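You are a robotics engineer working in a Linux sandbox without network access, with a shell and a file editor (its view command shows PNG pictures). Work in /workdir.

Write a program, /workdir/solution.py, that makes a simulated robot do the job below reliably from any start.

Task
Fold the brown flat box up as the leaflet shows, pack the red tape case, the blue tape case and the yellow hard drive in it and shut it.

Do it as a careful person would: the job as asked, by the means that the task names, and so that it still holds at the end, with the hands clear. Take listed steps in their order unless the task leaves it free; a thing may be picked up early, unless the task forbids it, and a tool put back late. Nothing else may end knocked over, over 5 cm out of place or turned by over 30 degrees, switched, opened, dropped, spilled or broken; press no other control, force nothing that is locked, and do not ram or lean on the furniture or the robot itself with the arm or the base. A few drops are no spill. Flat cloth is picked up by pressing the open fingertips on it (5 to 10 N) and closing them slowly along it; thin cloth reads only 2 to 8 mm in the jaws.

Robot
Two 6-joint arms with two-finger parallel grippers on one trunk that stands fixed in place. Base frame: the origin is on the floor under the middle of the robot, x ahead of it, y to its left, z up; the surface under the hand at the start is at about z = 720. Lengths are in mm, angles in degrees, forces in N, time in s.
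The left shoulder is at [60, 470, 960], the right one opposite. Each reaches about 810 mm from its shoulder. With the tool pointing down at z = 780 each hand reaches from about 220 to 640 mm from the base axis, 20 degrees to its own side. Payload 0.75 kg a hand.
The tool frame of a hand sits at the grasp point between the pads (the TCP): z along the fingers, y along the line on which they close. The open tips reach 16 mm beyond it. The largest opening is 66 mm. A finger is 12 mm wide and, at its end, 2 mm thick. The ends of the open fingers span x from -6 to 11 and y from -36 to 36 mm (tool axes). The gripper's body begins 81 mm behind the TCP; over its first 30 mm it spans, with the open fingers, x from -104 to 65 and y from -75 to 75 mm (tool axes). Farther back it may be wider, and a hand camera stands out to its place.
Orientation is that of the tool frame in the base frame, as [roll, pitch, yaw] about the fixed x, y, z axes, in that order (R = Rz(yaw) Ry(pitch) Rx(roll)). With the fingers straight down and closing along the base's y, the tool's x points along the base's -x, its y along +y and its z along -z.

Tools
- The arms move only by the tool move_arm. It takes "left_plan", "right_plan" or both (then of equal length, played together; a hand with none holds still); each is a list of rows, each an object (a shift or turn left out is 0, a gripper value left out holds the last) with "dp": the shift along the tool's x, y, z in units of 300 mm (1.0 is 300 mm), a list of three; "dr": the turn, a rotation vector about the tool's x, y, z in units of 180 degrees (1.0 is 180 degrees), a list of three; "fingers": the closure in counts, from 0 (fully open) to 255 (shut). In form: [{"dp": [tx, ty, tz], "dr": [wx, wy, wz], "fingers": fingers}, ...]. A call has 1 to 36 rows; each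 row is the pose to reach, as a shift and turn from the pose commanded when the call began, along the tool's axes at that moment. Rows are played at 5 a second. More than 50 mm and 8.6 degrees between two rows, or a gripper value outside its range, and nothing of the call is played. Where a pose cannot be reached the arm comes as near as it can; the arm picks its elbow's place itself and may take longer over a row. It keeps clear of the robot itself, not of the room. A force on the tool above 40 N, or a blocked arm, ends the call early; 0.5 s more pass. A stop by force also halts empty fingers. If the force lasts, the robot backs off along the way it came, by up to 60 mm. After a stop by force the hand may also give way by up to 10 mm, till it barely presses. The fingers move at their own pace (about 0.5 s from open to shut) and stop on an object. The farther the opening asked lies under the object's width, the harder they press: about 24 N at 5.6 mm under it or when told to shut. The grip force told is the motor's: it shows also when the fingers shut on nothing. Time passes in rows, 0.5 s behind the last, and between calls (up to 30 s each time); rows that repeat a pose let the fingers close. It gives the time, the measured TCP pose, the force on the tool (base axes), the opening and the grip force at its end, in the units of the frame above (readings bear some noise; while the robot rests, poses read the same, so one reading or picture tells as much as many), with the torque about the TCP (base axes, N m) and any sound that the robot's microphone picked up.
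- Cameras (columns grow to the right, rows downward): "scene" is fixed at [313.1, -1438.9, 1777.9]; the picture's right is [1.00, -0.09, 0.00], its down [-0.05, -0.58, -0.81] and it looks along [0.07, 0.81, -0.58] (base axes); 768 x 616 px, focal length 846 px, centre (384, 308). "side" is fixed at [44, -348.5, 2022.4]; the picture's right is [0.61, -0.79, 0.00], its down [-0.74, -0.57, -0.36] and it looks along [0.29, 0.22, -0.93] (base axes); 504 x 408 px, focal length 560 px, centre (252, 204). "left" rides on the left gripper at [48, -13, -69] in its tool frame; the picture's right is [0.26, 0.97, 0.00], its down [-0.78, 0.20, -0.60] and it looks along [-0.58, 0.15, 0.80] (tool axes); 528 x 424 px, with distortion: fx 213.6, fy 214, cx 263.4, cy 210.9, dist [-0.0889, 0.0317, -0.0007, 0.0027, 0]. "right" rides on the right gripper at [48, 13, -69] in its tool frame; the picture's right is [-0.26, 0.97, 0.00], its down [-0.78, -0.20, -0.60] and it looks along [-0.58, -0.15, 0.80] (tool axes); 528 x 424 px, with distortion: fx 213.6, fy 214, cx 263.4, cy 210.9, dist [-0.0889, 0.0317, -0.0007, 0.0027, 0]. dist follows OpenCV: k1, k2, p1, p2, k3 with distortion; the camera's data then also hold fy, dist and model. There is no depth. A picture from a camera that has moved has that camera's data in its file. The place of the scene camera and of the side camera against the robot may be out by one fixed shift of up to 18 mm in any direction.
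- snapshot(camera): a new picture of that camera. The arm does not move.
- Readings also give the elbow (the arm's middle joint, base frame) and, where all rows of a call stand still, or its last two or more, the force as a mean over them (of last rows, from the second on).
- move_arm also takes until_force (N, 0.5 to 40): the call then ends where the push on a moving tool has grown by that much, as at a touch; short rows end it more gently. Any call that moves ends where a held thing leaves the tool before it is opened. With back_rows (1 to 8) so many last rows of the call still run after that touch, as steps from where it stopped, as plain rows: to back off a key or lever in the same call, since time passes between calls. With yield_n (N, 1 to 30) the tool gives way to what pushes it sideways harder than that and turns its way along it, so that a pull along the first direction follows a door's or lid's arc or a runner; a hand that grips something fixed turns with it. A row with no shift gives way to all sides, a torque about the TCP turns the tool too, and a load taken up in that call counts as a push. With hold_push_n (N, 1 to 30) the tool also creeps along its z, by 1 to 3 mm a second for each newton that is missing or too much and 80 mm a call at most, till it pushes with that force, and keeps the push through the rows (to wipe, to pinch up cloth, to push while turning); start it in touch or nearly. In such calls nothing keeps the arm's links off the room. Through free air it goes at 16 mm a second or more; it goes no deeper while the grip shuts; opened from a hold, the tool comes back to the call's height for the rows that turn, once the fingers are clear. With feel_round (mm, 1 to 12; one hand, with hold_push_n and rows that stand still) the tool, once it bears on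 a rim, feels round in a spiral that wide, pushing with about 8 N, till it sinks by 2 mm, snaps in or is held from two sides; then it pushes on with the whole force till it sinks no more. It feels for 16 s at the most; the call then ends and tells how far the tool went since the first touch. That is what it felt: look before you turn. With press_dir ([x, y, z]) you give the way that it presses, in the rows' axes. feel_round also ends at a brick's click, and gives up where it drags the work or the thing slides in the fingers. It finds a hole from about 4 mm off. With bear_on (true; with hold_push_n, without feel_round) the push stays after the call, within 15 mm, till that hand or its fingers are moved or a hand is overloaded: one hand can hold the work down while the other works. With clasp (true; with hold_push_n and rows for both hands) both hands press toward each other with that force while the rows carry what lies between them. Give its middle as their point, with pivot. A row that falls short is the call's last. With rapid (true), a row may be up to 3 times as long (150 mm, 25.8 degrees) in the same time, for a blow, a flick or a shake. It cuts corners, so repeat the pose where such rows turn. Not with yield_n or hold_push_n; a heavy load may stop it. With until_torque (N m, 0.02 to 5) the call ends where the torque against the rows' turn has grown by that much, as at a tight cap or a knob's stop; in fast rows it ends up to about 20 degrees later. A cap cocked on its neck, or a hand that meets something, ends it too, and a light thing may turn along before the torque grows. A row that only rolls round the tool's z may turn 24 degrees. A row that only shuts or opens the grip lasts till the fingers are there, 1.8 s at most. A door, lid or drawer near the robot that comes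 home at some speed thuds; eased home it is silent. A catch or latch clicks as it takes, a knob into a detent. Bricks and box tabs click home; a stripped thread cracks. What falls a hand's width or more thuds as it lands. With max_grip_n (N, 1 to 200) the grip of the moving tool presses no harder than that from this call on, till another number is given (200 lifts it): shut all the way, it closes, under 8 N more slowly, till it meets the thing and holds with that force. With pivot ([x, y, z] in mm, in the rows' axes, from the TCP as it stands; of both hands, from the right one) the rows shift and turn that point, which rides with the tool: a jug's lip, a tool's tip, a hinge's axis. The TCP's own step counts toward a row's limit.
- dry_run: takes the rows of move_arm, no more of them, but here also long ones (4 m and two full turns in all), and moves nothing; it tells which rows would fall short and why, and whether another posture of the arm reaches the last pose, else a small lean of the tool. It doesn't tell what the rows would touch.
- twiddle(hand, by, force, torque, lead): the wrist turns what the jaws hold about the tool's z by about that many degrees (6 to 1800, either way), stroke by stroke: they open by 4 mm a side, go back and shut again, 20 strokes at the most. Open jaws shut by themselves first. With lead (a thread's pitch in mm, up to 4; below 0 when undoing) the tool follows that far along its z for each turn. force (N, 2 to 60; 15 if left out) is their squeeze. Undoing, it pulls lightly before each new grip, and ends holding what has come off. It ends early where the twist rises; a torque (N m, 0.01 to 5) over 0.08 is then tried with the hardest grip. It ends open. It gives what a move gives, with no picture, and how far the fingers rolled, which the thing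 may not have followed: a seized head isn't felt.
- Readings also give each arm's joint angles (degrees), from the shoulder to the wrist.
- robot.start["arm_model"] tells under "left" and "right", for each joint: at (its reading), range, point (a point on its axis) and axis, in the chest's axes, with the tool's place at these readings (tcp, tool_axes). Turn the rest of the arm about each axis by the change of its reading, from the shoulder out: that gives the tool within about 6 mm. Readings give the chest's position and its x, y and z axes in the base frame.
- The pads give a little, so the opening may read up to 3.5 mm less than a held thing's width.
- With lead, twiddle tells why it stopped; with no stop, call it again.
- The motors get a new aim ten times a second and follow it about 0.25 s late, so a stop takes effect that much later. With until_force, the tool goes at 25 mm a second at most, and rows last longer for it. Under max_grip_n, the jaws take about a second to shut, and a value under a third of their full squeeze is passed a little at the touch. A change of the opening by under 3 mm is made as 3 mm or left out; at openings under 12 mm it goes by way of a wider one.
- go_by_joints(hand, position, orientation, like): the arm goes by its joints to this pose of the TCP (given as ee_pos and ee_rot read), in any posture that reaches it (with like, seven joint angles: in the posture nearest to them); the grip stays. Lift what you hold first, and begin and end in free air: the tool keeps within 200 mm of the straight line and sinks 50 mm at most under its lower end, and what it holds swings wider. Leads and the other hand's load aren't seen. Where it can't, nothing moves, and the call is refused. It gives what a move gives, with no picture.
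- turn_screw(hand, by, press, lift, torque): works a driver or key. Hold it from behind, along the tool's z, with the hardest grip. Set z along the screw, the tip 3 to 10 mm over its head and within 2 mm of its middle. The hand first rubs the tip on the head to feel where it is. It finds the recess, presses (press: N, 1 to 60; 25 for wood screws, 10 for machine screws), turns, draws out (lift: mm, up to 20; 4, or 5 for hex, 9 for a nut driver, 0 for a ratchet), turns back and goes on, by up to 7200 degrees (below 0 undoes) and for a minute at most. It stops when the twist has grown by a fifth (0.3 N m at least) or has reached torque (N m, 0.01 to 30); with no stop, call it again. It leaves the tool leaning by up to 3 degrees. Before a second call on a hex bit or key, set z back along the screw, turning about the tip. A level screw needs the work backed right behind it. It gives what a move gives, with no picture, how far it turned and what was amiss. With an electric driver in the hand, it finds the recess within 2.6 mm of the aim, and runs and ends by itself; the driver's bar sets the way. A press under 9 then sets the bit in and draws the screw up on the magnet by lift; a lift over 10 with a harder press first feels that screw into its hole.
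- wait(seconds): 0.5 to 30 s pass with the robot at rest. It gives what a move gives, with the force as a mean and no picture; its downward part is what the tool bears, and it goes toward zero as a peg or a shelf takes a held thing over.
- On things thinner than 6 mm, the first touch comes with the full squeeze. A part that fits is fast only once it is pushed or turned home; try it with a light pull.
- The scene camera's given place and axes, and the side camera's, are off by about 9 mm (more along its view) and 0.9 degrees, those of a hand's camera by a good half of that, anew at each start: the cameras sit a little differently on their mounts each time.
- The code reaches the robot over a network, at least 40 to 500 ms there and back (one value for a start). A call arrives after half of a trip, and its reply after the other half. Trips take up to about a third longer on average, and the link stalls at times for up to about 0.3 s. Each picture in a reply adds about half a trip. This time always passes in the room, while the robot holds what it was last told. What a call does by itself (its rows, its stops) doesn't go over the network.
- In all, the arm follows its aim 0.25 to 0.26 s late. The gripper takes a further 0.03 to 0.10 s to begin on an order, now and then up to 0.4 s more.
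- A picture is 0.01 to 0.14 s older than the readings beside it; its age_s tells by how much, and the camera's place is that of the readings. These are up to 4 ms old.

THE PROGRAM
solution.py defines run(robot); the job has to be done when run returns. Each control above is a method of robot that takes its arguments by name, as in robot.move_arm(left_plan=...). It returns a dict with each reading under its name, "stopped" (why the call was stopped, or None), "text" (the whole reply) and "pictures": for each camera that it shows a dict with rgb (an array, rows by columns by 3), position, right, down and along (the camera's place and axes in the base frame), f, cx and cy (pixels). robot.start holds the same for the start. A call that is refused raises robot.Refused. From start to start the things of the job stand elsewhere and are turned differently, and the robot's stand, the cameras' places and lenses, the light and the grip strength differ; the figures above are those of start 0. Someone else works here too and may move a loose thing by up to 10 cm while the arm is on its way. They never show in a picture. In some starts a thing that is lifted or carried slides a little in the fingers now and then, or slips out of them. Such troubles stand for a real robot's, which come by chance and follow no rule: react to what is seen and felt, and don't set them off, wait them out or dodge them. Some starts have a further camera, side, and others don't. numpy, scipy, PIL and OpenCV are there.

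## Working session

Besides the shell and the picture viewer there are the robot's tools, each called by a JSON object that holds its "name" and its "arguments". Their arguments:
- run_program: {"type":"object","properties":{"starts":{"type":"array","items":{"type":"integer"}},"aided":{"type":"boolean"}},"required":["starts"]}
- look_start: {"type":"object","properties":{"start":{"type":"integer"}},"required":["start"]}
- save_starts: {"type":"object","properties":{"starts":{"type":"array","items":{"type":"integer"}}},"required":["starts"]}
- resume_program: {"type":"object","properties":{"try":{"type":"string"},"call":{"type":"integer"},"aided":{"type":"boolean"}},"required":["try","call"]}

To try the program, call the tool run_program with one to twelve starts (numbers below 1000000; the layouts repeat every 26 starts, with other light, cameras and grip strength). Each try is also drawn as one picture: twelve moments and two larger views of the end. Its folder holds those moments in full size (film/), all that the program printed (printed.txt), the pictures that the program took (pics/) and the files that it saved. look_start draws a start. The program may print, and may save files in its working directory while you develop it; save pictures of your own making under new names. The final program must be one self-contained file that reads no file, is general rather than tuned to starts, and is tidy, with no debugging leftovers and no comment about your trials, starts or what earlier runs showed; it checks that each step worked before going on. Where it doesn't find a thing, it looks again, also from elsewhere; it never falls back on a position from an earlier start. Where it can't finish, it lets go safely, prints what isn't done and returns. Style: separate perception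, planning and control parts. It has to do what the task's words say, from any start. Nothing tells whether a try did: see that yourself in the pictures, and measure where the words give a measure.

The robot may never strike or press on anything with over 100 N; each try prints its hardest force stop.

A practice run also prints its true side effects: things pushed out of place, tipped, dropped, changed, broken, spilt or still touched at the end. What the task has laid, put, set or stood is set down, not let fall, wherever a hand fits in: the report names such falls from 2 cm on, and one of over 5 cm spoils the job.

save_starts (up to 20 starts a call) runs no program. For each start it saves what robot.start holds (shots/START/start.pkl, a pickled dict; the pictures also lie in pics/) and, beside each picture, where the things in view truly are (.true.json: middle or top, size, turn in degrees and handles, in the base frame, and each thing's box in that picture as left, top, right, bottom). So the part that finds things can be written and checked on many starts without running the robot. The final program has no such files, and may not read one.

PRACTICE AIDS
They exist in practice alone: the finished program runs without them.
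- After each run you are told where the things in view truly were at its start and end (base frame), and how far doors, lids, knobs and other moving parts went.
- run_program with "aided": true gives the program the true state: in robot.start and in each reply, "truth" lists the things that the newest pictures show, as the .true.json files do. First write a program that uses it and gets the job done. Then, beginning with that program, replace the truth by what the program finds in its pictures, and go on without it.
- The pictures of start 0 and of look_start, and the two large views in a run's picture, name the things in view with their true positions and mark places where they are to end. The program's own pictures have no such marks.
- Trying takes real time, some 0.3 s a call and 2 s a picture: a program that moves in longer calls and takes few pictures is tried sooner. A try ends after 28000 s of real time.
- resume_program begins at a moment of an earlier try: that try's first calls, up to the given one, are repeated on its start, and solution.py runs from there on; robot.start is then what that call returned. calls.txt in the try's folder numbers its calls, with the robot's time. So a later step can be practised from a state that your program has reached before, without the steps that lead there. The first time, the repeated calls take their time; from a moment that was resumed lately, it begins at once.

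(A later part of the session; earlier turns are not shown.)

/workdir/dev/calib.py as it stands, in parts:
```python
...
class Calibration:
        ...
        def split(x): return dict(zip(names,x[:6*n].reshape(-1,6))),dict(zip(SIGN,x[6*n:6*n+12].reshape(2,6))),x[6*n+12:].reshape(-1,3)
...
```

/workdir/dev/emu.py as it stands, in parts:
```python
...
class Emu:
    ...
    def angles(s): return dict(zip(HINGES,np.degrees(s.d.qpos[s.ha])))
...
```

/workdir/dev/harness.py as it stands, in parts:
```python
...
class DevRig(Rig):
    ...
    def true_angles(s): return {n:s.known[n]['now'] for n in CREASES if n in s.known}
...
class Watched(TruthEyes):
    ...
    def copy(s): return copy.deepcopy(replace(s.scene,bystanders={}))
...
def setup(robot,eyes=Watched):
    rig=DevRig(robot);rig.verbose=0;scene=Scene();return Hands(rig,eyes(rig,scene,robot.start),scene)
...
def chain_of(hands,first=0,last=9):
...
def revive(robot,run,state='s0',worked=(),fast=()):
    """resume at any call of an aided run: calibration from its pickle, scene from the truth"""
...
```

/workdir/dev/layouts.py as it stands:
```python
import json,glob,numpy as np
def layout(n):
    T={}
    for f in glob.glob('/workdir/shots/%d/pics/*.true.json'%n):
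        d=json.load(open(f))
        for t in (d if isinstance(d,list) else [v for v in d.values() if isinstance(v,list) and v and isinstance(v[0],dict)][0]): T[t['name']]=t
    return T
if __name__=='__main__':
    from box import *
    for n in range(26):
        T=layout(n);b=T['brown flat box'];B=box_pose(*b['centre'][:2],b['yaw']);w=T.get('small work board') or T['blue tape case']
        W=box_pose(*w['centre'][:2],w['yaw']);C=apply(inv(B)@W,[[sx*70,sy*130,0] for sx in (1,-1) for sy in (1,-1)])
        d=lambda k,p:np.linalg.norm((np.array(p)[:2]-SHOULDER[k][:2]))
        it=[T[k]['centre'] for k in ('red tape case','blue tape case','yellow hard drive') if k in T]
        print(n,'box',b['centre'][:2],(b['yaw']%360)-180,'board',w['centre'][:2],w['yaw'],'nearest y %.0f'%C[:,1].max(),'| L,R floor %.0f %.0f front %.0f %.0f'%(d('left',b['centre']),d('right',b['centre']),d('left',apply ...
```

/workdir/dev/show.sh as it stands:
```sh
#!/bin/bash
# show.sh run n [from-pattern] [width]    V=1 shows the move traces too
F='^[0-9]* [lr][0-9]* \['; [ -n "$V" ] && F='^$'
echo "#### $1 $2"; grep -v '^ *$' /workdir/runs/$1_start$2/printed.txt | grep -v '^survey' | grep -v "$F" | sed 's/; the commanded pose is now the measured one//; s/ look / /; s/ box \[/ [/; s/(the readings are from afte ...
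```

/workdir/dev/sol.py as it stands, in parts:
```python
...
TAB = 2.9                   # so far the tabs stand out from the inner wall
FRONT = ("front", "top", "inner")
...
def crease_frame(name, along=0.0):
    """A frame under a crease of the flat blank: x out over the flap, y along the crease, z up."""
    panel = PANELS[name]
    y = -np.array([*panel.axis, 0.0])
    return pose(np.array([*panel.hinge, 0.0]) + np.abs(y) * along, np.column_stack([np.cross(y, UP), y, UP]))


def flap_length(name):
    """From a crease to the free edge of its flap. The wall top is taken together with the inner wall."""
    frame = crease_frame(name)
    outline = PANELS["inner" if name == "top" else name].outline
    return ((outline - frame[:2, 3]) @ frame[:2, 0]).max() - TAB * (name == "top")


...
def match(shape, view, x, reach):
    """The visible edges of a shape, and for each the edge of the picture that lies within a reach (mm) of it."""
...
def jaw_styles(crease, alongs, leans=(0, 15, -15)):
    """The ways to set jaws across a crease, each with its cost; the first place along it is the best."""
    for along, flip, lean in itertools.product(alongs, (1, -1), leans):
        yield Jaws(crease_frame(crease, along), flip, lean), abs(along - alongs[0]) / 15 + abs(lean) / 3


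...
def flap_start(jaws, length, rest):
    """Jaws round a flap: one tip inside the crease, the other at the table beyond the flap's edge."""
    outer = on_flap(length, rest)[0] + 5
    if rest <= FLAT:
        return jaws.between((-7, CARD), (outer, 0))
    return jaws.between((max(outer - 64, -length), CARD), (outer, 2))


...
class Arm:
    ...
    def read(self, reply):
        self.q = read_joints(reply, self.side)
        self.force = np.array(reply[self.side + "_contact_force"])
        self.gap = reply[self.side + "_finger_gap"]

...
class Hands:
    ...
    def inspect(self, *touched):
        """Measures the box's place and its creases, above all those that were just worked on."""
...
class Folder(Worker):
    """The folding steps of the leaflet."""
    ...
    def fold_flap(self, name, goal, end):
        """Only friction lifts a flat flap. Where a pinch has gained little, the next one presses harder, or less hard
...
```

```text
truly, at the end (base frame, mm): brown flat box middle [360.0, -51.0, 721.0], turned -167.0 degrees; brown flat box inside top [360.0, -53.0, 723.0], turned -167.0 degrees; red synthesiser plug middle [441.0, -414.0, 727.0], turned -90.0 degrees; small work board middle [398.0, 281.0, 726.0], turned 25.0 degrees; red synthesiser plug middle [441.0, -456.0, 727.0], turned -90.0 degrees; blue synthesiser plug middle [441.0, -498.0, 727.0], turned -90.0 degrees; blue synthesiser plug middle [441.0, -540.0, 727.0], turned -90.0 degrees; yellow synthesiser plug middle [441.0, -582.0, 727.0], turned -90.0 degrees; brown flat box right back ear middle [302.0, -140.0, 743.0], turned to 89.4 degrees (shut 90.0, open 0.0); brown flat box back wall middle [378.0, -127.0, 743.0], turned to 87.2 degrees (shut 90.0, open 0.0); yellow synthesiser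 plug middle [441.0, -624.0, 727.0], turned -90.0 degrees; red synthesiser lead middle [580.0, -435.0, 723.0]; green synthesiser plug middle [441.0, -666.0, 727.0], turned -90.0 degrees; brown flat box right lid wing middle [266.0, -79.0, 745.0], turned to 89.4 degrees (shut 90.0, open 0.0); blue synthesiser lead middle [580.0, -519.0, 723.0]; brown flat box right side middle [261.0, -75.0, 743.0], turned to 90.5 degrees (shut 90.0, open 0.0)
truly, parts that move: brown flat box right side turns from 90 (shut) to 0 (open) degrees: 0 at the start, 0 to 161.1 on the way, 90.5 at the end; brown flat box inner wall turns from 90 (shut) to 0 (open) degrees: 0 at the start, -1.9 to 108.3 on the way, 92.7 at the end; brown flat box right front ear turns from 90 (shut) to 0 (open) degrees: -0 at the start, -78.9 to 161.9 on the way, 89.6 at the end; brown flat box wall top turns from 90 (shut) to 0 (open) degrees: -0 at the start, -0 to 122 on the way, 87.6 at the end; brown flat box right back ear turns from 90 (shut) to 0 (open) degrees: 0 at the start, -78.9 to 170.6 on the way, 89.4 at the end; brown flat box front wall turns from 90 (shut) to 0 (open) degrees: -0 at the start, -1 to 90.8 on the way, 89.4 at the end; brown flat box back wall turns from 90 (shut) to 0 (open) degrees: -0 at the start, -0.2 to 90.7 on the way, 87.2 at the end; brown flat box left front ear turns from 90 (shut) to 0 (open) degrees: -0 at the start, -78.9 to 163.2 on the way, 89.6 at the end
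Done: look round.
Done: fold the sides up.
Done: turn the ears in.
Done: lock the front wall.
the right wing: a move ended early: stopped in row 1 (right hand): the force on the tool passed its limit at 40 N (the readings are from after the stop); the commanded pose is now the measured one
Done: bend the lid's flaps.
Done: square the back ears.
Done: raise the back wall.
carrying the red tape case: it is not in the hand
Done: pack the box.
Done: shut the box.
The box is folded, packed and shut.

start 187: the program ran to its end; ended at 1352 s after 849 calls; force stops 2, the hardest at 40 N; side effects: none; picture: runs/083_start187/film.png
truly, at the start (base frame, mm): brown flat box middle [481.0, -235.0, 721.0], turned 154.0 degrees; red tape case middle [437.0, 91.0, 740.0], turned -158.0 degrees; brown flat box inside top [481.0, -236.0, 723.0], turned 154.0 degrees; blue tape case middle [405.0, 170.0, 740.0], turned -158.0 degrees; yellow hard drive middle [373.0, 248.0, 740.0], turned -158.0 degrees; brown flat box right side middle [371.0, -181.0, 721.0], turned to 0.0 degrees (shut 90.0, open 0.0); brown flat box right front ear middle [415.0, -91.0, 721.0], turned to -0.0 degrees (shut 90.0, open 0.0); small work board middle [405.0, 170.0, 726.0], turned -158.0 degrees; brown flat box front wall middle [524.0, -147.0, 721.0], turned to -0.0 degrees (shut 90.0, open 0.0); brown flat box wall top middle [535.0, -124.0, 721.0], turned to -0.0 degrees (shut 90.0, open 0.0); brown flat box right back ear middle [328.0, -269.0, 721.0], turned to 0.0 degrees (shut 90.0, open 0.0); brown flat box inner wall middle [546.0, -102.0, 721.0], turned to 0.0 degrees (shut 90.0, open 0.0); brown flat box back wall middle [438.0, -323.0, 721.0], turned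 to -0.0 degrees (shut 90.0, open 0.0); brown flat box right lid wing middle [295.0, -360.0, 721.0], turned to 0.0 degrees (shut 90.0, open 0.0); brown flat box left side middle [592.0, -289.0, 721.0], turned to 0.0 degrees (shut 90.0, open 0.0); brown flat box left front ear middle [636.0, -198.0, 721.0], turned to -0.0 degrees (shut 90.0, open 0.0)
truly, at the end (base frame, mm): brown flat box middle [354.0, -107.0, 721.0], turned 169.0 degrees; red tape case middle [437.0, 91.0, 740.0], turned -158.0 degrees; brown flat box inside top [354.0, -109.0, 723.0], turned 169.0 degrees; blue tape case middle [405.0, 170.0, 740.0], turned -158.0 degrees; yellow hard drive middle [373.0, 248.0, 740.0], turned -158.0 degrees; brown flat box lid flap middle [302.0, -382.0, 721.0], turned to 0.0 degrees (shut 90.0, open 0.0); brown flat box lid middle [318.0, -295.0, 722.0], turned to -0.1 degrees (shut 90.0, open 0.0); brown flat box right lid wing middle [206.0, -277.0, 722.0], turned to 0.0 degrees (shut 90.0, open 0.0); brown flat box left lid wing middle [429.0, -319.0, 722.0], turned to 0.0 degrees (shut 90.0, open 0.0); brown flat box back wall middle [336.0, -204.0, 722.0], turned to 0.1 degrees (shut 90.0, open 0.0); brown flat box right back ear middle [262.0, -171.0, 743.0], turned to 75.1 degrees (shut 90.0, open 0.0); brown flat box left back ear middle [415.0, -199.0, 742.0], turned to 76.3 degrees (shut 90.0, open 0.0); small work board middle [405.0, 170.0, 726.0], turned -158.0 degrees; red synthesiser plug middle [541.0, -514.0, 727.0], turned -90.0 degrees; red synthesiser plug middle [541.0, -556.0, 727.0], turned -90.0 degrees; brown flat box right side middle [254.0, -88.0, 743.0], turned to 89.9 degrees (shut 90.0, open 0.0)
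truly, parts that move: brown flat box right side turns from 90 (shut) to 0 (open) degrees: 0 at the start, 0 to 157.5 on the way, 89.9 at the end; brown flat box right front ear turns from 90 (shut) to 0 (open) degrees: -0 at the start, -68.5 to 162.4 on the way, 89.4 at the end; brown flat box front wall turns from 90 (shut) to 0 (open) degrees: -0 at the start, -0.8 to 90.6 on the way, 51.7 at the end; brown flat box wall top turns from 90 (shut) to 0 (open) degrees: -0 at the start, -4 to 21.9 on the way, 3.7 at the end; brown flat box right back ear turns from 90 (shut) to 0 (open) degrees: 0 at the start, -68.5 to 137.3 on the way, 75.1 at the end; brown flat box inner wall turns from 90 (shut) to 0 (open) degrees: 0 at the start, 0 to 119.9 on the way, 41.6 at the end; brown flat box back wall turns from 90 (shut) to 0 (open) degrees: -0 at the start, -0.5 to 0.2 on the way, 0.1 at the end; brown flat box right lid wing turns from 90 (shut) to 0 (open) degrees: 0 at the start, 0 to 0 on the way, 0 at the end
Done: look round.
the right side: a move ended early: stopped in row 9 (right hand): the force on the tool passed its limit at 40 N (the readings are from after the stop); the commanded pose is now the measured one
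Done: fold the sides up.
Done: turn the ears in.
lock the front wall: a move ended early: stopped in row 1 (left hand): the force on the tool passed its limit at 40 N (the readings are from after the stop); the commanded pose is now the measured one
Stopped: could not lock the front wall. Not done: lock the front wall, bend the lid's flaps, square the back ears, raise the back wall, pack the box, shut the box.
```

```bash
cd /workdir; ls runs/083_start187/film; ls runs/083_start187/pics | wc -l; ls runs/083_start187/pics | tail -4; python3 - <<'EOF'
import cv2,glob,numpy as np
ims=[]
for n in (147,151,159,164,166,170,172,173,177,178,183,187):
    f=sorted(glob.glob(f'/workdir/runs/083_start{n}/pics/*_side.png') or glob.glob(f'/workdir/runs/083_start{n}/pics/*_scene.png'))[-1]
    film=sorted(glob.glob(f'/workdir/runs/083_start{n}/film/*'))
    print(n,f.split('/')[-1],film[-1].split('/')[-1],cv2.imread(film[-1]).shape)
EOF
```

```text
00_0s.png
01_128s.png
02_396s.png
03_546s.png
04_666s.png
05_713s.png
06_903s.png
07_1051s.png
08_1152s.png
09_1187s.png
10_1267s.png
11_1352s.png
494
875_scene.json
875_scene.png
876_side.json
876_side.png
147 997_side.png 11_1849s.png (400, 640, 3)
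151 997_side.png 11_1703s.png (400, 640, 3)
159 923_side.png 11_1378s.png (400, 640, 3)
164 900_side.png 11_1321s.png (400, 640, 3)
166 972_side.png 11_1386s.png (400, 640, 3)
170 967_side.png 11_1249s.png (400, 640, 3)
172 864_side.png 11_1251s.png (400, 640, 3)
173 950_side.png 11_1290s.png (400, 640, 3)
177 988_side.png 11_1335s.png (400, 640, 3)
178 926_side.png 11_1457s.png (400, 640, 3)
183 827_side.png 11_1075s.png (400, 640, 3)
187 876_side.png 11_1352s.png (400, 640, 3)
```

```bash
cd /workdir; cat > /tmp/ends.py <<'EOF'
import cv2,glob,json,sys,numpy as np,re
run=sys.argv[1];ims=[]
for n in sys.argv[2:]:
    d=f'/workdir/runs/{run}_start{n}'
    im=cv2.imread(sorted(glob.glob(d+'/film/*'))[-1])
    im=cv2.resize(im,(400,250),interpolation=cv2.INTER_AREA);cv2.putText(im,n,(4,18),0,.6,(0,255,255),2);ims.append(im)
ims+=[ims[0]*0]*(-len(ims)%4)
cv2.imwrite('/tmp/ends.png',np.vstack([np.hstack(ims[i:i+4]) for i in range(0,len(ims),4)]))
EOF
python3 /tmp/ends.py 083 147 151 159 164 166 170 172 173 177 178 183 187
```

```text
(no output)
```

View /tmp/ends.png

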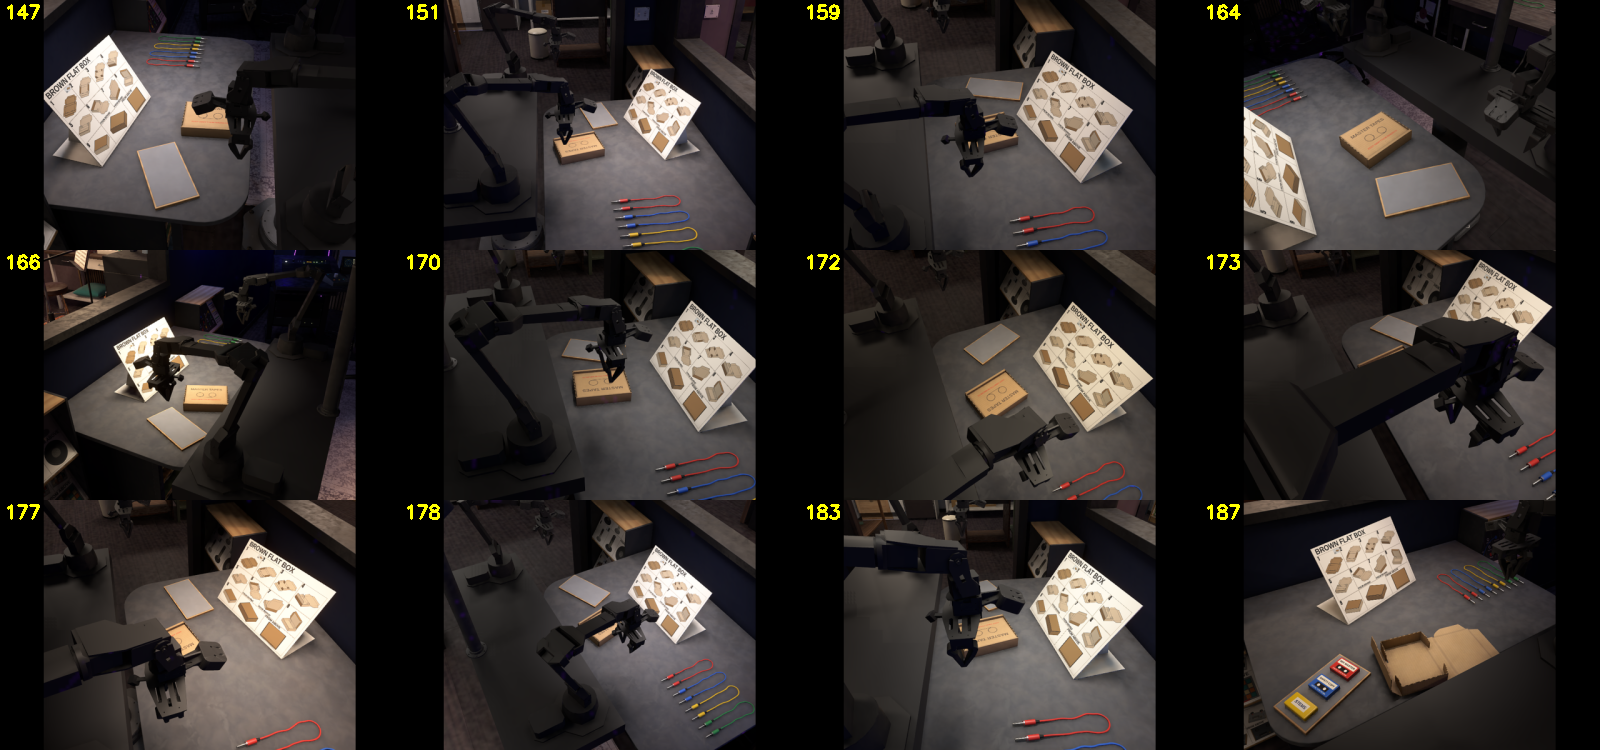

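```bash
cd /workdir/runs/083_start187; python3 - <<'EOF'
import re
L=[l.split() for l in open('calls.txt')]
out=[];prev=None
for l in L:
    t=float(l[1])
    if 480<t<900:
        k={'move_arm':'m','go_by_joints':'j','snapshot':'s','wait':'W'}.get(l[3],l[3])
        if k=='s' and prev!='s': out.append(' [%s@%d]'%(l[0],t))
        out.append(k);prev=k
print(''.join(out))
EOF
grep -n "def can_rest" -B3 -A10 /workdir/src/30_box.py | cut -d- -f2-; grep -n "def bend" -A5 /workdir/src/30_box.py | cut -d- -f2-;  grep -n "def flap_length" -A4 /workdir/src/*.py | cut -d- -f3-; grep -n "FRONT_RESTS =" -A1 /workdir/src/*.py | cut -d: -f3-; ls pics | grep png | sed -n '95,135p' | tr '\n' ' ' | sed 's/.png//g'
```

```text
mmm [279@488]sssj [283@492]sssmmmmmmm [293@507]sssmjj [299@516]sssmmmmmmmmmjjmmjjm [318@550]sssjj [323@557]sssmmmmmmjjmmmjj [339@581]sssjj [344@587]sssmmmmmmmmmj [357@607]sssj [361@610]sssmmmmWmmmj [373@638]sssj [377@644]sssmmmmmmmjm [389@660]sssj [393@665]sssmmmj [400@673]sssssssmj [409@684]sssmmj [415@691]sssmmmmmm [424@705]sssjj [429@712]sssmmmmmjjmmmjjmmmmmmmmmmmmmmmmjjmmmmmmmmmmmmmmmm [478@790]sssmjj [484@804]sssmmmmmmmjm [496@818]sssj [500@823]sssmmmj [507@832]sssmmmmmjjmmmmmmmmmmmmmmmmmmmmmmmmmmmmmmmmmmm
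FRONT_RESTS = [(50, 68, 45), (34, 68, 2), (14, 68, 2)]      # their angles when the front has sprung open


53:def can_rest(angles):
    """Whether the front can rest like this: it stays upright only when it is rolled right over."""
    front, top, inner = (angles[name] for name in FRONT)
    return top < 92 and (front < 56 and top + inner < 135 or 83 < front < 94 and 155 < top + inner < 186)


def carried_by(*creases):
    """The panels that move when these creases bend."""
    names = []
    for name in CREASES:
        if name in creases or PANELS[name].parent in names:
136:    def bend(self, name):
        """The angle of a flap. The two creases of the narrow wall top count as one."""
        return self.angles[name] + self.angles["inner"] * (name == "top")

    def panel_blocks(self, names):
        poses, blocks = panel_poses(self.angles), []
/workdir/src/30_box.py:75:def flap_length(name):
    """From a crease to the free edge of its flap. The wall top is taken together with the inner wall."""
    frame = crease_frame(name)
    outline = PANELS["inner" if name == "top" else name].outline
    return ((outline - frame[:2, 3]) @ frame[:2, 0]).max() - TAB * (name == "top")
FRONT_RESTS = [(50, 68, 45), (34, 68, 2), (14, 68, 2)]      # their angles when the front has sprung open
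/workdir/src/30_box.py-51-
255_side 261_left 262_scene 263_side 267_left 268_right 269_scene 270_side 276_left 277_right 278_scene 279_side 285_left 286_right 287_scene 288_side 292_left 293_right 294_scene 295_side 299_right 300_scene 301_side 307_right 308_scene 309_side 311_right 312_scene 313_side 321_right 322_scene 323_side 327_right 328_scene 329_side 347_left 348_scene 349_side 352_right 353_scene 354_side 
```

```bash
cd /workdir/runs/083_start187; ls pics | grep png | sed -n '136,160p' | tr '\n' ' ' | sed 's/.png//g'; python3 - <<'EOF'
import cv2,glob,numpy as np
fs=[f for f in sorted(glob.glob('pics/*_left.png')+glob.glob('pics/*_right.png')) if 325<int(f[5:8])<405][:8]
ims=[]
for f in fs:
    im=cv2.imread(f)[40:400,60:460].copy();cv2.putText(im,f[5:-4],(4,18),0,.6,(0,255,255),2);ims.append(im)
ims+=[ims[0]*0]*(-len(ims)%4)
cv2.imwrite('/tmp/m2.png',np.vstack([np.hstack(ims[i:i+4]) for i in range(0,len(ims),4)]))
EOF
```

```text
368_left 369_scene 370_side 373_right 374_scene 375_side 386_right 387_scene 388_side 390_right 391_scene 392_side 402_right 403_scene 404_side 406_right 407_scene 408_side 418_right 419_scene 420_side 422_right 423_scene 424_side 429_left 
```

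View /tmp/m2.png

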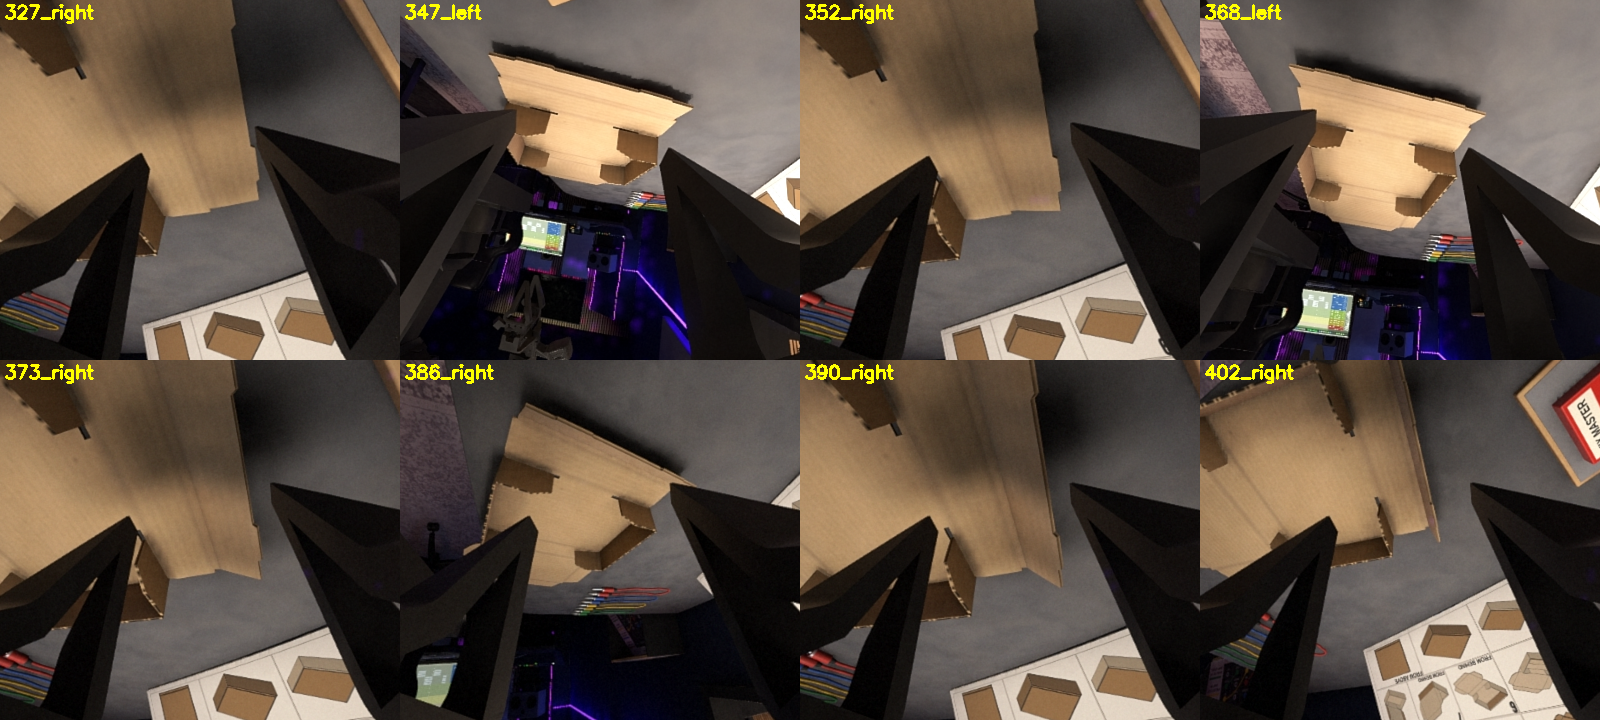

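```bash
cd /workdir/dev; PYTHONPATH=. python3 -c "
from sol import *
print(flap_length('top'),crease_frame('top')[:2,3],crease_frame('inner')[:2,3],TAB)
j=next(jaw_styles('top',(0,)))[0];print(flap_start(j,flap_length('top'),0).gap)"; cat > /tmp/ff2.py <<'EOF'
import re,glob
for d in sorted(glob.glob('/workdir/runs/07[3-6]_*')):
    L=open(d+'/printed.txt').read().splitlines();seg=[];out=[];on=False;st={'to':0,'in':0}
    for l in L:
        if 'done turn the ears' in l: on=True
        if not on: continue
        m=re.match(r'(\d+) ([lr])(\d+) (\[.*?) F\[.*?\] g(\d+)/',l)
        if m:
            seg.append((m[2],int(m[3]),int(m[5]),m[4]))
            for k,v in re.findall(r'\b(to|in)=(-?\d+)',l): st[k]=int(v)
            seg[-1]+=(st['to'],st['in']);continue
        m=re.match(r'\d+ t\d+ .*\*to=',l)
        if m:
            if '*fr' in l: break
            i=[k for k,s in enumerate(seg) if s[1]==1 and s[2]<64]
            if i and st.get('prev',0)<=10:
                s=seg[i[0]];ys=sorted(int(x.split()[1]) for x in re.findall(r'\[(.*?)\]',s[3]))
                out.append('%s g%d y%d>%d/%d'%(s[0],s[2],ys[-1],max(x[4] for x in seg),max(x[5] for x in seg)))
            st['prev']=st['to']+st['in']
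        if re.match(r'\d+ t\d+ ',l): seg=[]
    if out: print(d[-12:].replace('_start',':')[-7:],' | '.join(out[:5]),'END %d/%d'%(st['to'],st['in']))
EOF
python3 /tmp/ff2.py
```

```text
/073:53 r g60 y-115>34/14 | r g60 y-113>17/-1 END 58/-2
/073:55 l g59 y-112>6/0 | l g54 y-113>9/0 | l g60 y-111>9/0 | l g60 y-113>45/13 END 61/-1
/073:58 r g60 y-114>35/14 END 54/2
/073:59 r g60 y-115>7/0 | r g60 y-110>39/11 END 57/0
/073:60 r g60 y-113>34/14 END 59/-1
/073:62 l g53 y-114>7/0 | l g60 y-111>10/0 | l g52 y-113>10/0 | l g60 y-112>10/0 | l g59 y-113>42/13 END 60/2
/073:63 r g60 y-113>35/14 | r g53 y-114>49/13 END 54/2
/073:64 r g60 y-115>34/14 END 58/1
/073:67 r g59 y-112>35/15 END 60/-1
/074:54 r g60 y-113>35/14 END 57/1
/074:57 r g59 y-115>34/14 END 58/1
/074:61 r g60 y-111>35/14 END 58/-2
/074:68 r g60 y-115>35/14 END 58/2
/074:69 l g54 y-113>3/0 | l g60 y-112>7/0 | l g60 y-112>7/0 | l g60 y-110>7/0 | l g60 y-110>10/0 END 58/2
/074:70 r g59 y-114>35/14 END 58/1
/074:72 l g60 y-111>3/0 | l g60 y-111>6/0 | l g60 y-111>7/4 | l g60 y-112>5/4 | l g60 y-111>8/6 END 58/12
/074:73 r g60 y-113>34/14 END 56/0
/074:75 r g60 y-113>34/14 END 57/2
/074:82 r g60 y-112>34/14 END 57/2
076:129 r g60 y-113>35/14 END 55/3
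076:131 r g60 y-113>35/14 END 55/-1
076:133 l g59 y-113>6/0 | l g60 y-114>8/0 | l g60 y-113>8/0 | l g53 y-114>8/0 | l g60 y-109>41/14 END 62/2
076:136 r g53 y-111>6/2 END 57/2
076:137 r g60 y-113>6/0 | r g60 y-111>9/0 END 61/-1
076:138 r g60 y-114>35/14 END 59/-1
076:140 l g54 y-113>4/0 | l g60 y-111>4/0 | l g60 y-113>5/0 END 58/2
076:141 r g60 y-115>35/14 END 58/-1
076:142 r g60 y-112>35/14 END 59/2
076:145 r g60 y-115>36/14 END 57/1Traceback (most recent call last):
  File "<string>", line 2, in <module>
    from sol import *
  File "/workdir/dev/sol.py", line 15, in <module>
    import cv2
ModuleNotFoundError: No module named 'cv2'
```

```bash
cd /workdir/dev; PYTHONPATH=.:$PYTHONPATH python3 -c "
from sol import *
print(flap_length('top'),crease_frame('top')[:2,3],crease_frame('inner')[:2,3],TAB)"; V=1 ./show.sh 076 138 "done turn the ears" 110 | grep -m1 -A17 "g60/" ; echo; V=1 ./show.sh 074 72 "done turn the ears" 100 | grep -B5 -A2 -m2 "in=[4-9]"
```

```text
47.6 [   0.  -119.4] [   0.  -126.3] 2.9
```

```bash
cd /workdir/runs; awk '/done turn the ears/{f=1} f' 076_start138/printed.txt | grep -v '^ *$' | grep -m1 -A16 "g60/" | cut -c1-105; echo; awk '/done turn the ears/{f=1} f' 074_start72/printed.txt | grep -B4 -A1 -m2 " in=[4-9]" | cut -c1-105
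```

```text
310 r2 [21 -170 52][21 -110 56] F[4 6 1] g60/0 
311 r4 [24 -168 3][23 -109 7] F[5 5 2] g60/0 
312 r1 [20 -174 7][20 -114 9] F[-4 -5 -1] g60/0 
313 r1 [20 -173 10][20 -113 13] F[-4 -3 -2] g60/0 
314 r1 [22 -171 8][22 -111 11] F[3 5 0] g60/0 
315 r4 [21 -171 0][21 -112 3] F[2 3 19] g59/0 
316 r1 [21 -166 0][21 -112 3] F[0 0 19] g54/10 B391,-136,-171 
317 r4 [21 -166 4][21 -112 3] F[-8 -11 16] g54/8 to=3
318 r9 [21 -152 35][21 -112 4] F[-5 -6 21] g50/2 to=35 in=14
319 r2 [21 -151 35][21 -112 4] F[1 1 3] g50/0 to=12 in=-1
320 r6 [20 -170 34][21 -112 4] F[5 6 18] g65/0 B390,-138,-171 
327 t484 *to=10   
333 r4 [21 -172 8][21 -106 9] F[-1 0 2] g66/0 
334 r1 [21 -172 8][21 -106 9] F[-2 -1 -3] g66/0 
335 r1 [22 -172 11][22 -106 13] F[0 -1 -2] g66/0 
336 r1 [19 -173 12][19 -107 12] F[4 3 2] g66/0 
337 r4 [20 -172 2][20 -106 3] F[-2 -2 22] g66/0 

482 l1 [21 -173 9][21 -113 12] F[-1 -1 -4] g60/0 
483 l4 [17 -173 3][18 -113 6] F[-4 5 14] g59/0 
484 l1 [18 -167 4][18 -116 6] F[-1 0 16] g51/10 B394,-43,177 
485 l4 [17 -166 6][18 -119 5] F[1 -5 22] g48/10 to=7
486 l9 [15 -158 38][15 -129 13] F[3 -13 28] g38/0 B391,-52,175 in=4
487 l2 [16 -161 41][15 -129 14] F[2 -5 7] g42/0 
--
538 l1 [18 -171 9][18 -111 12] F[2 -3 1] g60/0 
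539 l1 [19 -173 9][19 -113 12] F[-2 2 -3] g60/0 
540 l4 [18 -173 3][19 -114 6] F[-3 2 14] g59/0 
541 l1 [18 -166 3][18 -115 6] F[-1 0 20] g52/9 B368,-34,167 
542 l4 [18 -166 7][18 -116 5] F[2 -5 22] g50/9 to=8 in=6
543 l9 [13 -157 42][13 -127 15] F[4 -14 30] g40/0 B365,-40,166 
```

```bash
cd /workdir; cat > /tmp/ff2.py <<'EOF'
import re,glob,sys
# each pinch of the flat front flap: opening@inner tip's y for the grip, the first lift and the roll; most top/inner
for d in sorted(glob.glob('/workdir/runs/'+sys.argv[1]+'_*')):
    L=open(d+'/printed.txt').read().splitlines();seg=[];out=[];on=False;st={'to':0,'in':0}
    for l in L:
        if 'done turn the ears' in l: on=True
        if not on: continue
        m=re.match(r'(\d+) ([lr])(\d+) (\[.*?) F\[.*?\] g(\d+)/(\d+)',l)
        if m:
            for k,v in re.findall(r'\b(to|in)=(-?\d+)',l): st[k]=int(v)
            seg.append((m[2],int(m[5]),int(m[6]),-max(int(x.split()[1]) for x in re.findall(r'\[(.*?)\]',m[4])),st['to'],st['in']));continue
        if re.match(r'\d+ t\d+ .*\*to=',l):
            if '*fr' in l: break
            i=[k for k,s in enumerate(seg) if s[2]>4 and s[1]<64][:1]
            if i: out.append(seg[i[0]][0]+' '.join('%d@%d'%(s[1],s[3]-100) for s in seg[i[0]:i[0]+3])+'>%d/%d'%(max(x[4] for x in seg),max(x[5] for x in seg)))
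        if re.match(r'\d+ t\d+ ',l): seg=[]
    if len(out)>int(sys.argv[2]): print(d.split('start')[1],' | '.join(out[:7]),'END %d/%d'%(st['to'],st['in']))
EOF
python3 /tmp/ff2.py 076 0
```

```text
129 r53@12 53@11 50@12>35/14 | r49@15 48@15 44@18>42/16 | r48@5 46@11 65@11>60/16 END 55/3
131 r52@16 52@16 49@16>35/14 | r56@11 55@11 48@11>15/-1 | r47@10 45@15 45@18>64/12 | r45@4 65@4>82/10 END 55/-1
133 l50@17 49@18 40@22>6/0 | l50@17 50@17 41@28>8/0 | l51@17 50@17 41@28>8/0 | l53@14 52@15 44@23>8/0 | l54@12 54@13 50@11>41/14 | l47@6 47@6 65@7>69/12 END 62/2
136 r53@11 53@11 46@21>6/2 END 57/2
137 r56@12 55@12 49@13>6/0 | r53@14 53@14 45@23>9/0 | r53@5 53@4 65@5>58/12 END 61/-1
138 r54@12 54@12 50@12>35/14 | r47@14 46@18 65@17>51/11 | r46@7 45@11 44@13>68/11 END 59/-1
140 l54@13 52@14 45@22>4/0 | l52@14 51@15 43@26>4/0 | l50@15 50@16 44@18>5/0 | r48@14 45@17 65@18>47/12 END 58/2
141 r53@14 53@14 50@14>35/14 | r51@14 51@14 45@21>43/8 END 58/-1
142 r54@13 54@13 51@13>35/14 | r48@12 46@19 65@18>56/12 | r44@-1 65@0>84/9 END 59/2
145 r53@14 53@13 50@12>36/14 | r47@11 44@20 65@20>59/12 END 57/1
```

```bash
cd /workdir
cat > solution.py <<'EOF'
import sys
sys.path.insert(0,'/workdir/dev')
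from harness import *
@guard
def run(robot):
    hands=setup(robot);chain_of(hands,0,1)
EOF
sed -n '355,362p' runs/083_start187/calls.txt | tr '\n' ';'
```

```text
355 604.6 s move_arm;356 606.8 s go_by_joints;357 607.1 s snapshot;358 607.5 s snapshot;359 608.0 s snapshot;360 610.6 s go_by_joints;361 610.9 s snapshot;362 611.3 s snapshot;
```

{"name": "run_program", "arguments": {"starts": [187], "aided": true}}

```text
start 187: the program ran to its end; ended at 61 s after 36 calls; force stops 0; side effects: none; picture: runs/084_start187/film.png
truly, at the start (base frame, mm): brown flat box middle [481.0, -235.0, 721.0], turned 154.0 degrees; red tape case middle [437.0, 91.0, 740.0], turned -158.0 degrees; brown flat box inside top [481.0, -236.0, 723.0], turned 154.0 degrees; blue tape case middle [405.0, 170.0, 740.0], turned -158.0 degrees; yellow hard drive middle [373.0, 248.0, 740.0], turned -158.0 degrees; brown flat box right side middle [371.0, -181.0, 721.0], turned to 0.0 degrees (shut 90.0, open 0.0); brown flat box right front ear middle [415.0, -91.0, 721.0], turned to -0.0 degrees (shut 90.0, open 0.0); small work board middle [405.0, 170.0, 726.0], turned -158.0 degrees; brown flat box front wall middle [524.0, -147.0, 721.0], turned to -0.0 degrees (shut 90.0, open 0.0); brown flat box wall top middle [535.0, -124.0, 721.0], turned to -0.0 degrees (shut 90.0, open 0.0); brown flat box right back ear middle [328.0, -269.0, 721.0], turned to 0.0 degrees (shut 90.0, open 0.0); brown flat box inner wall middle [546.0, -102.0, 721.0], turned to 0.0 degrees (shut 90.0, open 0.0); brown flat box back wall middle [438.0, -323.0, 721.0], turned to -0.0 degrees (shut 90.0, open 0.0); brown flat box right lid wing middle [295.0, -360.0, 721.0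], turned to 0.0 degrees (shut 90.0, open 0.0); brown flat box left side middle [592.0, -289.0, 721.0], turned to 0.0 degrees (shut 90.0, open 0.0); brown flat box left front ear middle [636.0, -198.0, 721.0], turned to -0.0 degrees (shut 90.0, open 0.0)
truly, at the end (base frame, mm): brown flat box middle [481.0, -235.0, 721.0], turned 154.0 degrees; red tape case middle [437.0, 91.0, 740.0], turned -158.0 degrees; brown flat box inside top [481.0, -236.0, 723.0], turned 154.0 degrees; blue tape case middle [405.0, 170.0, 740.0], turned -158.0 degrees; yellow hard drive middle [373.0, 248.0, 740.0], turned -158.0 degrees; brown flat box right lid wing middle [295.0, -360.0, 721.0], turned to 0.0 degrees (shut 90.0, open 0.0); brown flat box lid middle [398.0, -407.0, 721.0], turned to 0.0 degrees (shut 90.0, open 0.0); brown flat box lid flap middle [359.0, -487.0, 721.0], turned to 0.0 degrees (shut 90.0, open 0.0); brown flat box right back ear middle [328.0, -269.0, 721.0], turned to 0.0 degrees (shut 90.0, open 0.0); brown flat box back wall middle [438.0, -323.0, 721.0], turned to -0.0 degrees (shut 90.0, open 0.0); brown flat box left lid wing middle [498.0, -459.0, 721.0], turned to 0.0 degrees (shut 90.0, open 0.0); brown flat box right side middle [371.0, -181.0, 721.0], turned to 0.0 degrees (shut 90.0, open 0.0); small work board middle [405.0, 170.0, 726.0], turned -158.0 degrees; brown flat box left back ear middle [549.0, -376.0, 721.0], turned to 0.0 degrees (shut 90.0, open 0.0); red synthesiser plug middle [541.0, -514.0, 727.0], turned -90.0 degrees; red synthesiser plug middle [541.0, -556.0, 727.0], turned -90.0 degrees
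truly, parts that move: brown flat box right side turns from 90 (shut) to 0 (open) degrees: 0 at the start, 0 to 0 on the way, 0 at the end; brown flat box right front ear turns from 90 (shut) to 0 (open) degrees: -0 at the start, -0 to -0 on the way, -0 at the end; brown flat box front wall turns from 90 (shut) to 0 (open) degrees: -0 at the start, -0 to -0 on the way, -0 at the end; brown flat box wall top turns from 90 (shut) to 0 (open) degrees: -0 at the start, -0 to -0 on the way, -0 at the end; brown flat box right back ear turns from 90 (shut) to 0 (open) degrees: 0 at the start, 0 to 0 on the way, 0 at the end; brown flat box inner wall turns from 90 (shut) to 0 (open) degrees: 0 at the start, 0 to 0 on the way, 0 at the end; brown flat box back wall turns from 90 (shut) to 0 (open) degrees: -0 at the start, -0 to -0 on the way, -0 at the end; brown flat box right lid wing turns from 90 (shut) to 0 (open) degrees: 0 at the start, 0 to 0 on the way, 0 at the end
```

```bash
cd /workdir; grep -v '^ *$' runs/084_start187/printed.txt | cut -c1-170 | head -4; cat > solution.py <<'EOF'
import sys
sys.path.insert(0,'/workdir/dev')
from harness import *
@guard
def run(robot):
    hands=revive(robot,'084_start187');rig,S=hands.rig,hands.scene
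    print('TRUE',{n:round(rig.true_angles()[n],1) for n in FRONT})
    S.angles['top']+=S.angles['inner'];S.angles['inner']=0.;hands.eyes.last_angles=dict(S.angles)
    hands.inspect('top');print('SEEN',{n:round(S.angles[n],1) for n in FRONT})
    rig.verbose=20;rig.chunk=4
    Folder(hands).fold_flap('top',56,122)
    print('TRUE',{n:round(rig.true_angles()[n],1) for n in FRONT},'SEEN',{n:round(S.angles[n],1) for n in FRONT})
EOF
```

```text
survey [3, 8, 7, 3] greys {'sc': array([6., 3.]), 'ri': array([6., 3.]), 'le': array([7., 3.]), 'si': array([22., 12.])} offsets [-0.2 -0.5  0.6  0.6 -1.  -2.3] [-0.2  0.
edge 252.0 board [153. 271.] [2. 0.] box err [ 2.6  1.3 -0. ] items [ 0.6 -0.4  0.   0.3] [-0.1 -0.3 -0.   0.4] [ 0.7 -0.3 -0.1  0.1]
== done look round cpu 21 saved s0 at call 36 t 59.4
```

{"name": "resume_program", "arguments": {"try": "083_start187", "call": 359, "aided": true}}

```text
start 187: the program ran to its end; ended at 652 s after 31 calls; force stops 1, the hardest at 40 N; side effects: none; picture: runs/085_start187/film.png
truly, at the start (base frame, mm): brown flat box middle [481.0, -235.0, 721.0], turned 154.0 degrees; red tape case middle [437.0, 91.0, 740.0], turned -158.0 degrees; brown flat box inside top [481.0, -236.0, 723.0], turned 154.0 degrees; blue tape case middle [405.0, 170.0, 740.0], turned -158.0 degrees; yellow hard drive middle [373.0, 248.0, 740.0], turned -158.0 degrees; brown flat box right side middle [371.0, -181.0, 721.0], turned to 0.0 degrees (shut 90.0, open 0.0); brown flat box right front ear middle [415.0, -91.0, 721.0], turned to -0.0 degrees (shut 90.0, open 0.0); small work board middle [405.0, 170.0, 726.0], turned -158.0 degrees; brown flat box front wall middle [524.0, -147.0, 721.0], turned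 to -0.0 degrees (shut 90.0, open 0.0); brown flat box wall top middle [535.0, -124.0, 721.0], turned to -0.0 degrees (shut 90.0, open 0.0); brown flat box right back ear middle [328.0, -269.0, 721.0], turned to 0.0 degrees (shut 90.0, open 0.0); brown flat box inner wall middle [546.0, -102.0, 721.0], turned to 0.0 degrees (shut 90.0, open 0.0); brown flat box back wall middle [438.0, -323.0, 721.0], turned to -0.0 degrees (shut 90.0, open 0.0); brown flat box right lid wing middle [295.0, -360.0, 721.0], turned to 0.0 degrees (shut 90.0, open 0.0); brown flat box left side middle [592.0, -289.0, 721.0], turned to 0.0 degrees (shut 90.0, open 0.0); brown flat box left front ear middle [636.0, -198.0, 721.0], turned to -0.0 degrees (shut 90.0, open 0.0)
truly, at the end (base frame, mm): brown flat box middle [374.0, -213.0, 722.0], turned 168.0 degrees; red tape case middle [437.0, 91.0, 740.0], turned -158.0 degrees; brown flat box inside top [374.0, -214.0, 723.0], turned 168.0 degrees; blue tape case middle [405.0, 170.0, 740.0], turned -158.0 degrees; yellow hard drive middle [373.0, 248.0, 740.0], turned -158.0 degrees; brown flat box inner wall middle [401.0, -84.0, 743.0], turned to 67.8 degrees (shut 90.0, open 0.0); brown flat box right front ear middle [316.0, -125.0, 744.0], turned to 89.1 degrees (shut 90.0, open 0.0); brown flat box wall top middle [399.0, -92.0, 722.0], turned to 8.6 degrees (shut 90.0, open 0.0); brown flat box front wall middle [394.0, -116.0, 721.0], turned to 0.0 degrees (shut 90.0, open 0.0); brown flat box left front ear middle [463.0, -156.0, 744.0], turned to 89.9 degrees (shut 90.0, open 0.0); brown flat box right side middle [274.0, -192.0, 743.0], turned to 87.7 degrees (shut 90.0, open 0.0); brown flat box left side middle [474.0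, -233.0, 743.0], turned to 88.2 degrees (shut 90.0, open 0.0); brown flat box right back ear middle [281.0, -274.0, 744.0], turned to 75.7 degrees (shut 90.0, open 0.0); brown flat box left back ear middle [435.0, -306.0, 744.0], turned to 76.8 degrees (shut 90.0, open 0.0); brown flat box back wall middle [354.0, -309.0, 722.0], turned to -0.0 degrees (shut 90.0, open 0.0); small work board middle [405.0, 170.0, 726.0], turned -158.0 degrees
truly, parts that move: brown flat box right side turns from 90 (shut) to 0 (open) degrees: 0 at the start, 0 to 157.5 on the way, 87.7 at the end; brown flat box right front ear turns from 90 (shut) to 0 (open) degrees: -0 at the start, -68.5 to 162.4 on the way, 89.1 at the end; brown flat box front wall turns from 90 (shut) to 0 (open) degrees: -0 at the start, -0.8 to 0.5 on the way, 0 at the end; brown flat box wall top turns from 90 (shut) to 0 (open) degrees: -0 at the start, -0.4 to 21.9 on the way, 8.6 at the end; brown flat box right back ear turns from 90 (shut) to 0 (open) degrees: 0 at the start, -68.5 to 137.3 on the way, 75.7 at the end; brown flat box inner wall turns from 90 (shut) to 0 (open) degrees: 0 at the start, 0 to 118.5 on the way, 67.8 at the end; brown flat box back wall turns from 90 (shut) to 0 (open) degrees: -0 at the start, -0.4 to 0.2 on the way, -0 at the end; brown flat box right lid wing turns from 90 (shut) to 0 (open) degrees: 0 at the start, 0 to 0 on the way, 0 at the end
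```

```bash
cp /workdir/solution.py /tmp/probe_stub.py; cp /workdir/versions/v3.py /workdir/solution.py; md5sum /workdir/solution.py; wc /workdir/solution.py; cat /tmp/probe_stub.py | head -50; wc /workdir/runs/085_start187/printed.txt
```

```text
9992f65dd1e08d3c19e31abfed0111e6  /workdir/solution.py
  3197  18198 152170 /workdir/solution.py
import sys
sys.path.insert(0,'/workdir/dev')
from harness import *
@guard
def run(robot):
    hands=revive(robot,'084_start187');rig,S=hands.rig,hands.scene
    print('TRUE',{n:round(rig.true_angles()[n],1) for n in FRONT})
    S.angles['top']+=S.angles['inner'];S.angles['inner']=0.;hands.eyes.last_angles=dict(S.angles)
    hands.inspect('top');print('SEEN',{n:round(S.angles[n],1) for n in FRONT})
    rig.verbose=20;rig.chunk=4
    Folder(hands).fold_flap('top',56,122)
    print('TRUE',{n:round(rig.true_angles()[n],1) for n in FRONT},'SEEN',{n:round(S.angles[n],1) for n in FRONT})
  20  198 4043 /workdir/runs/085_start187/printed.txt
```

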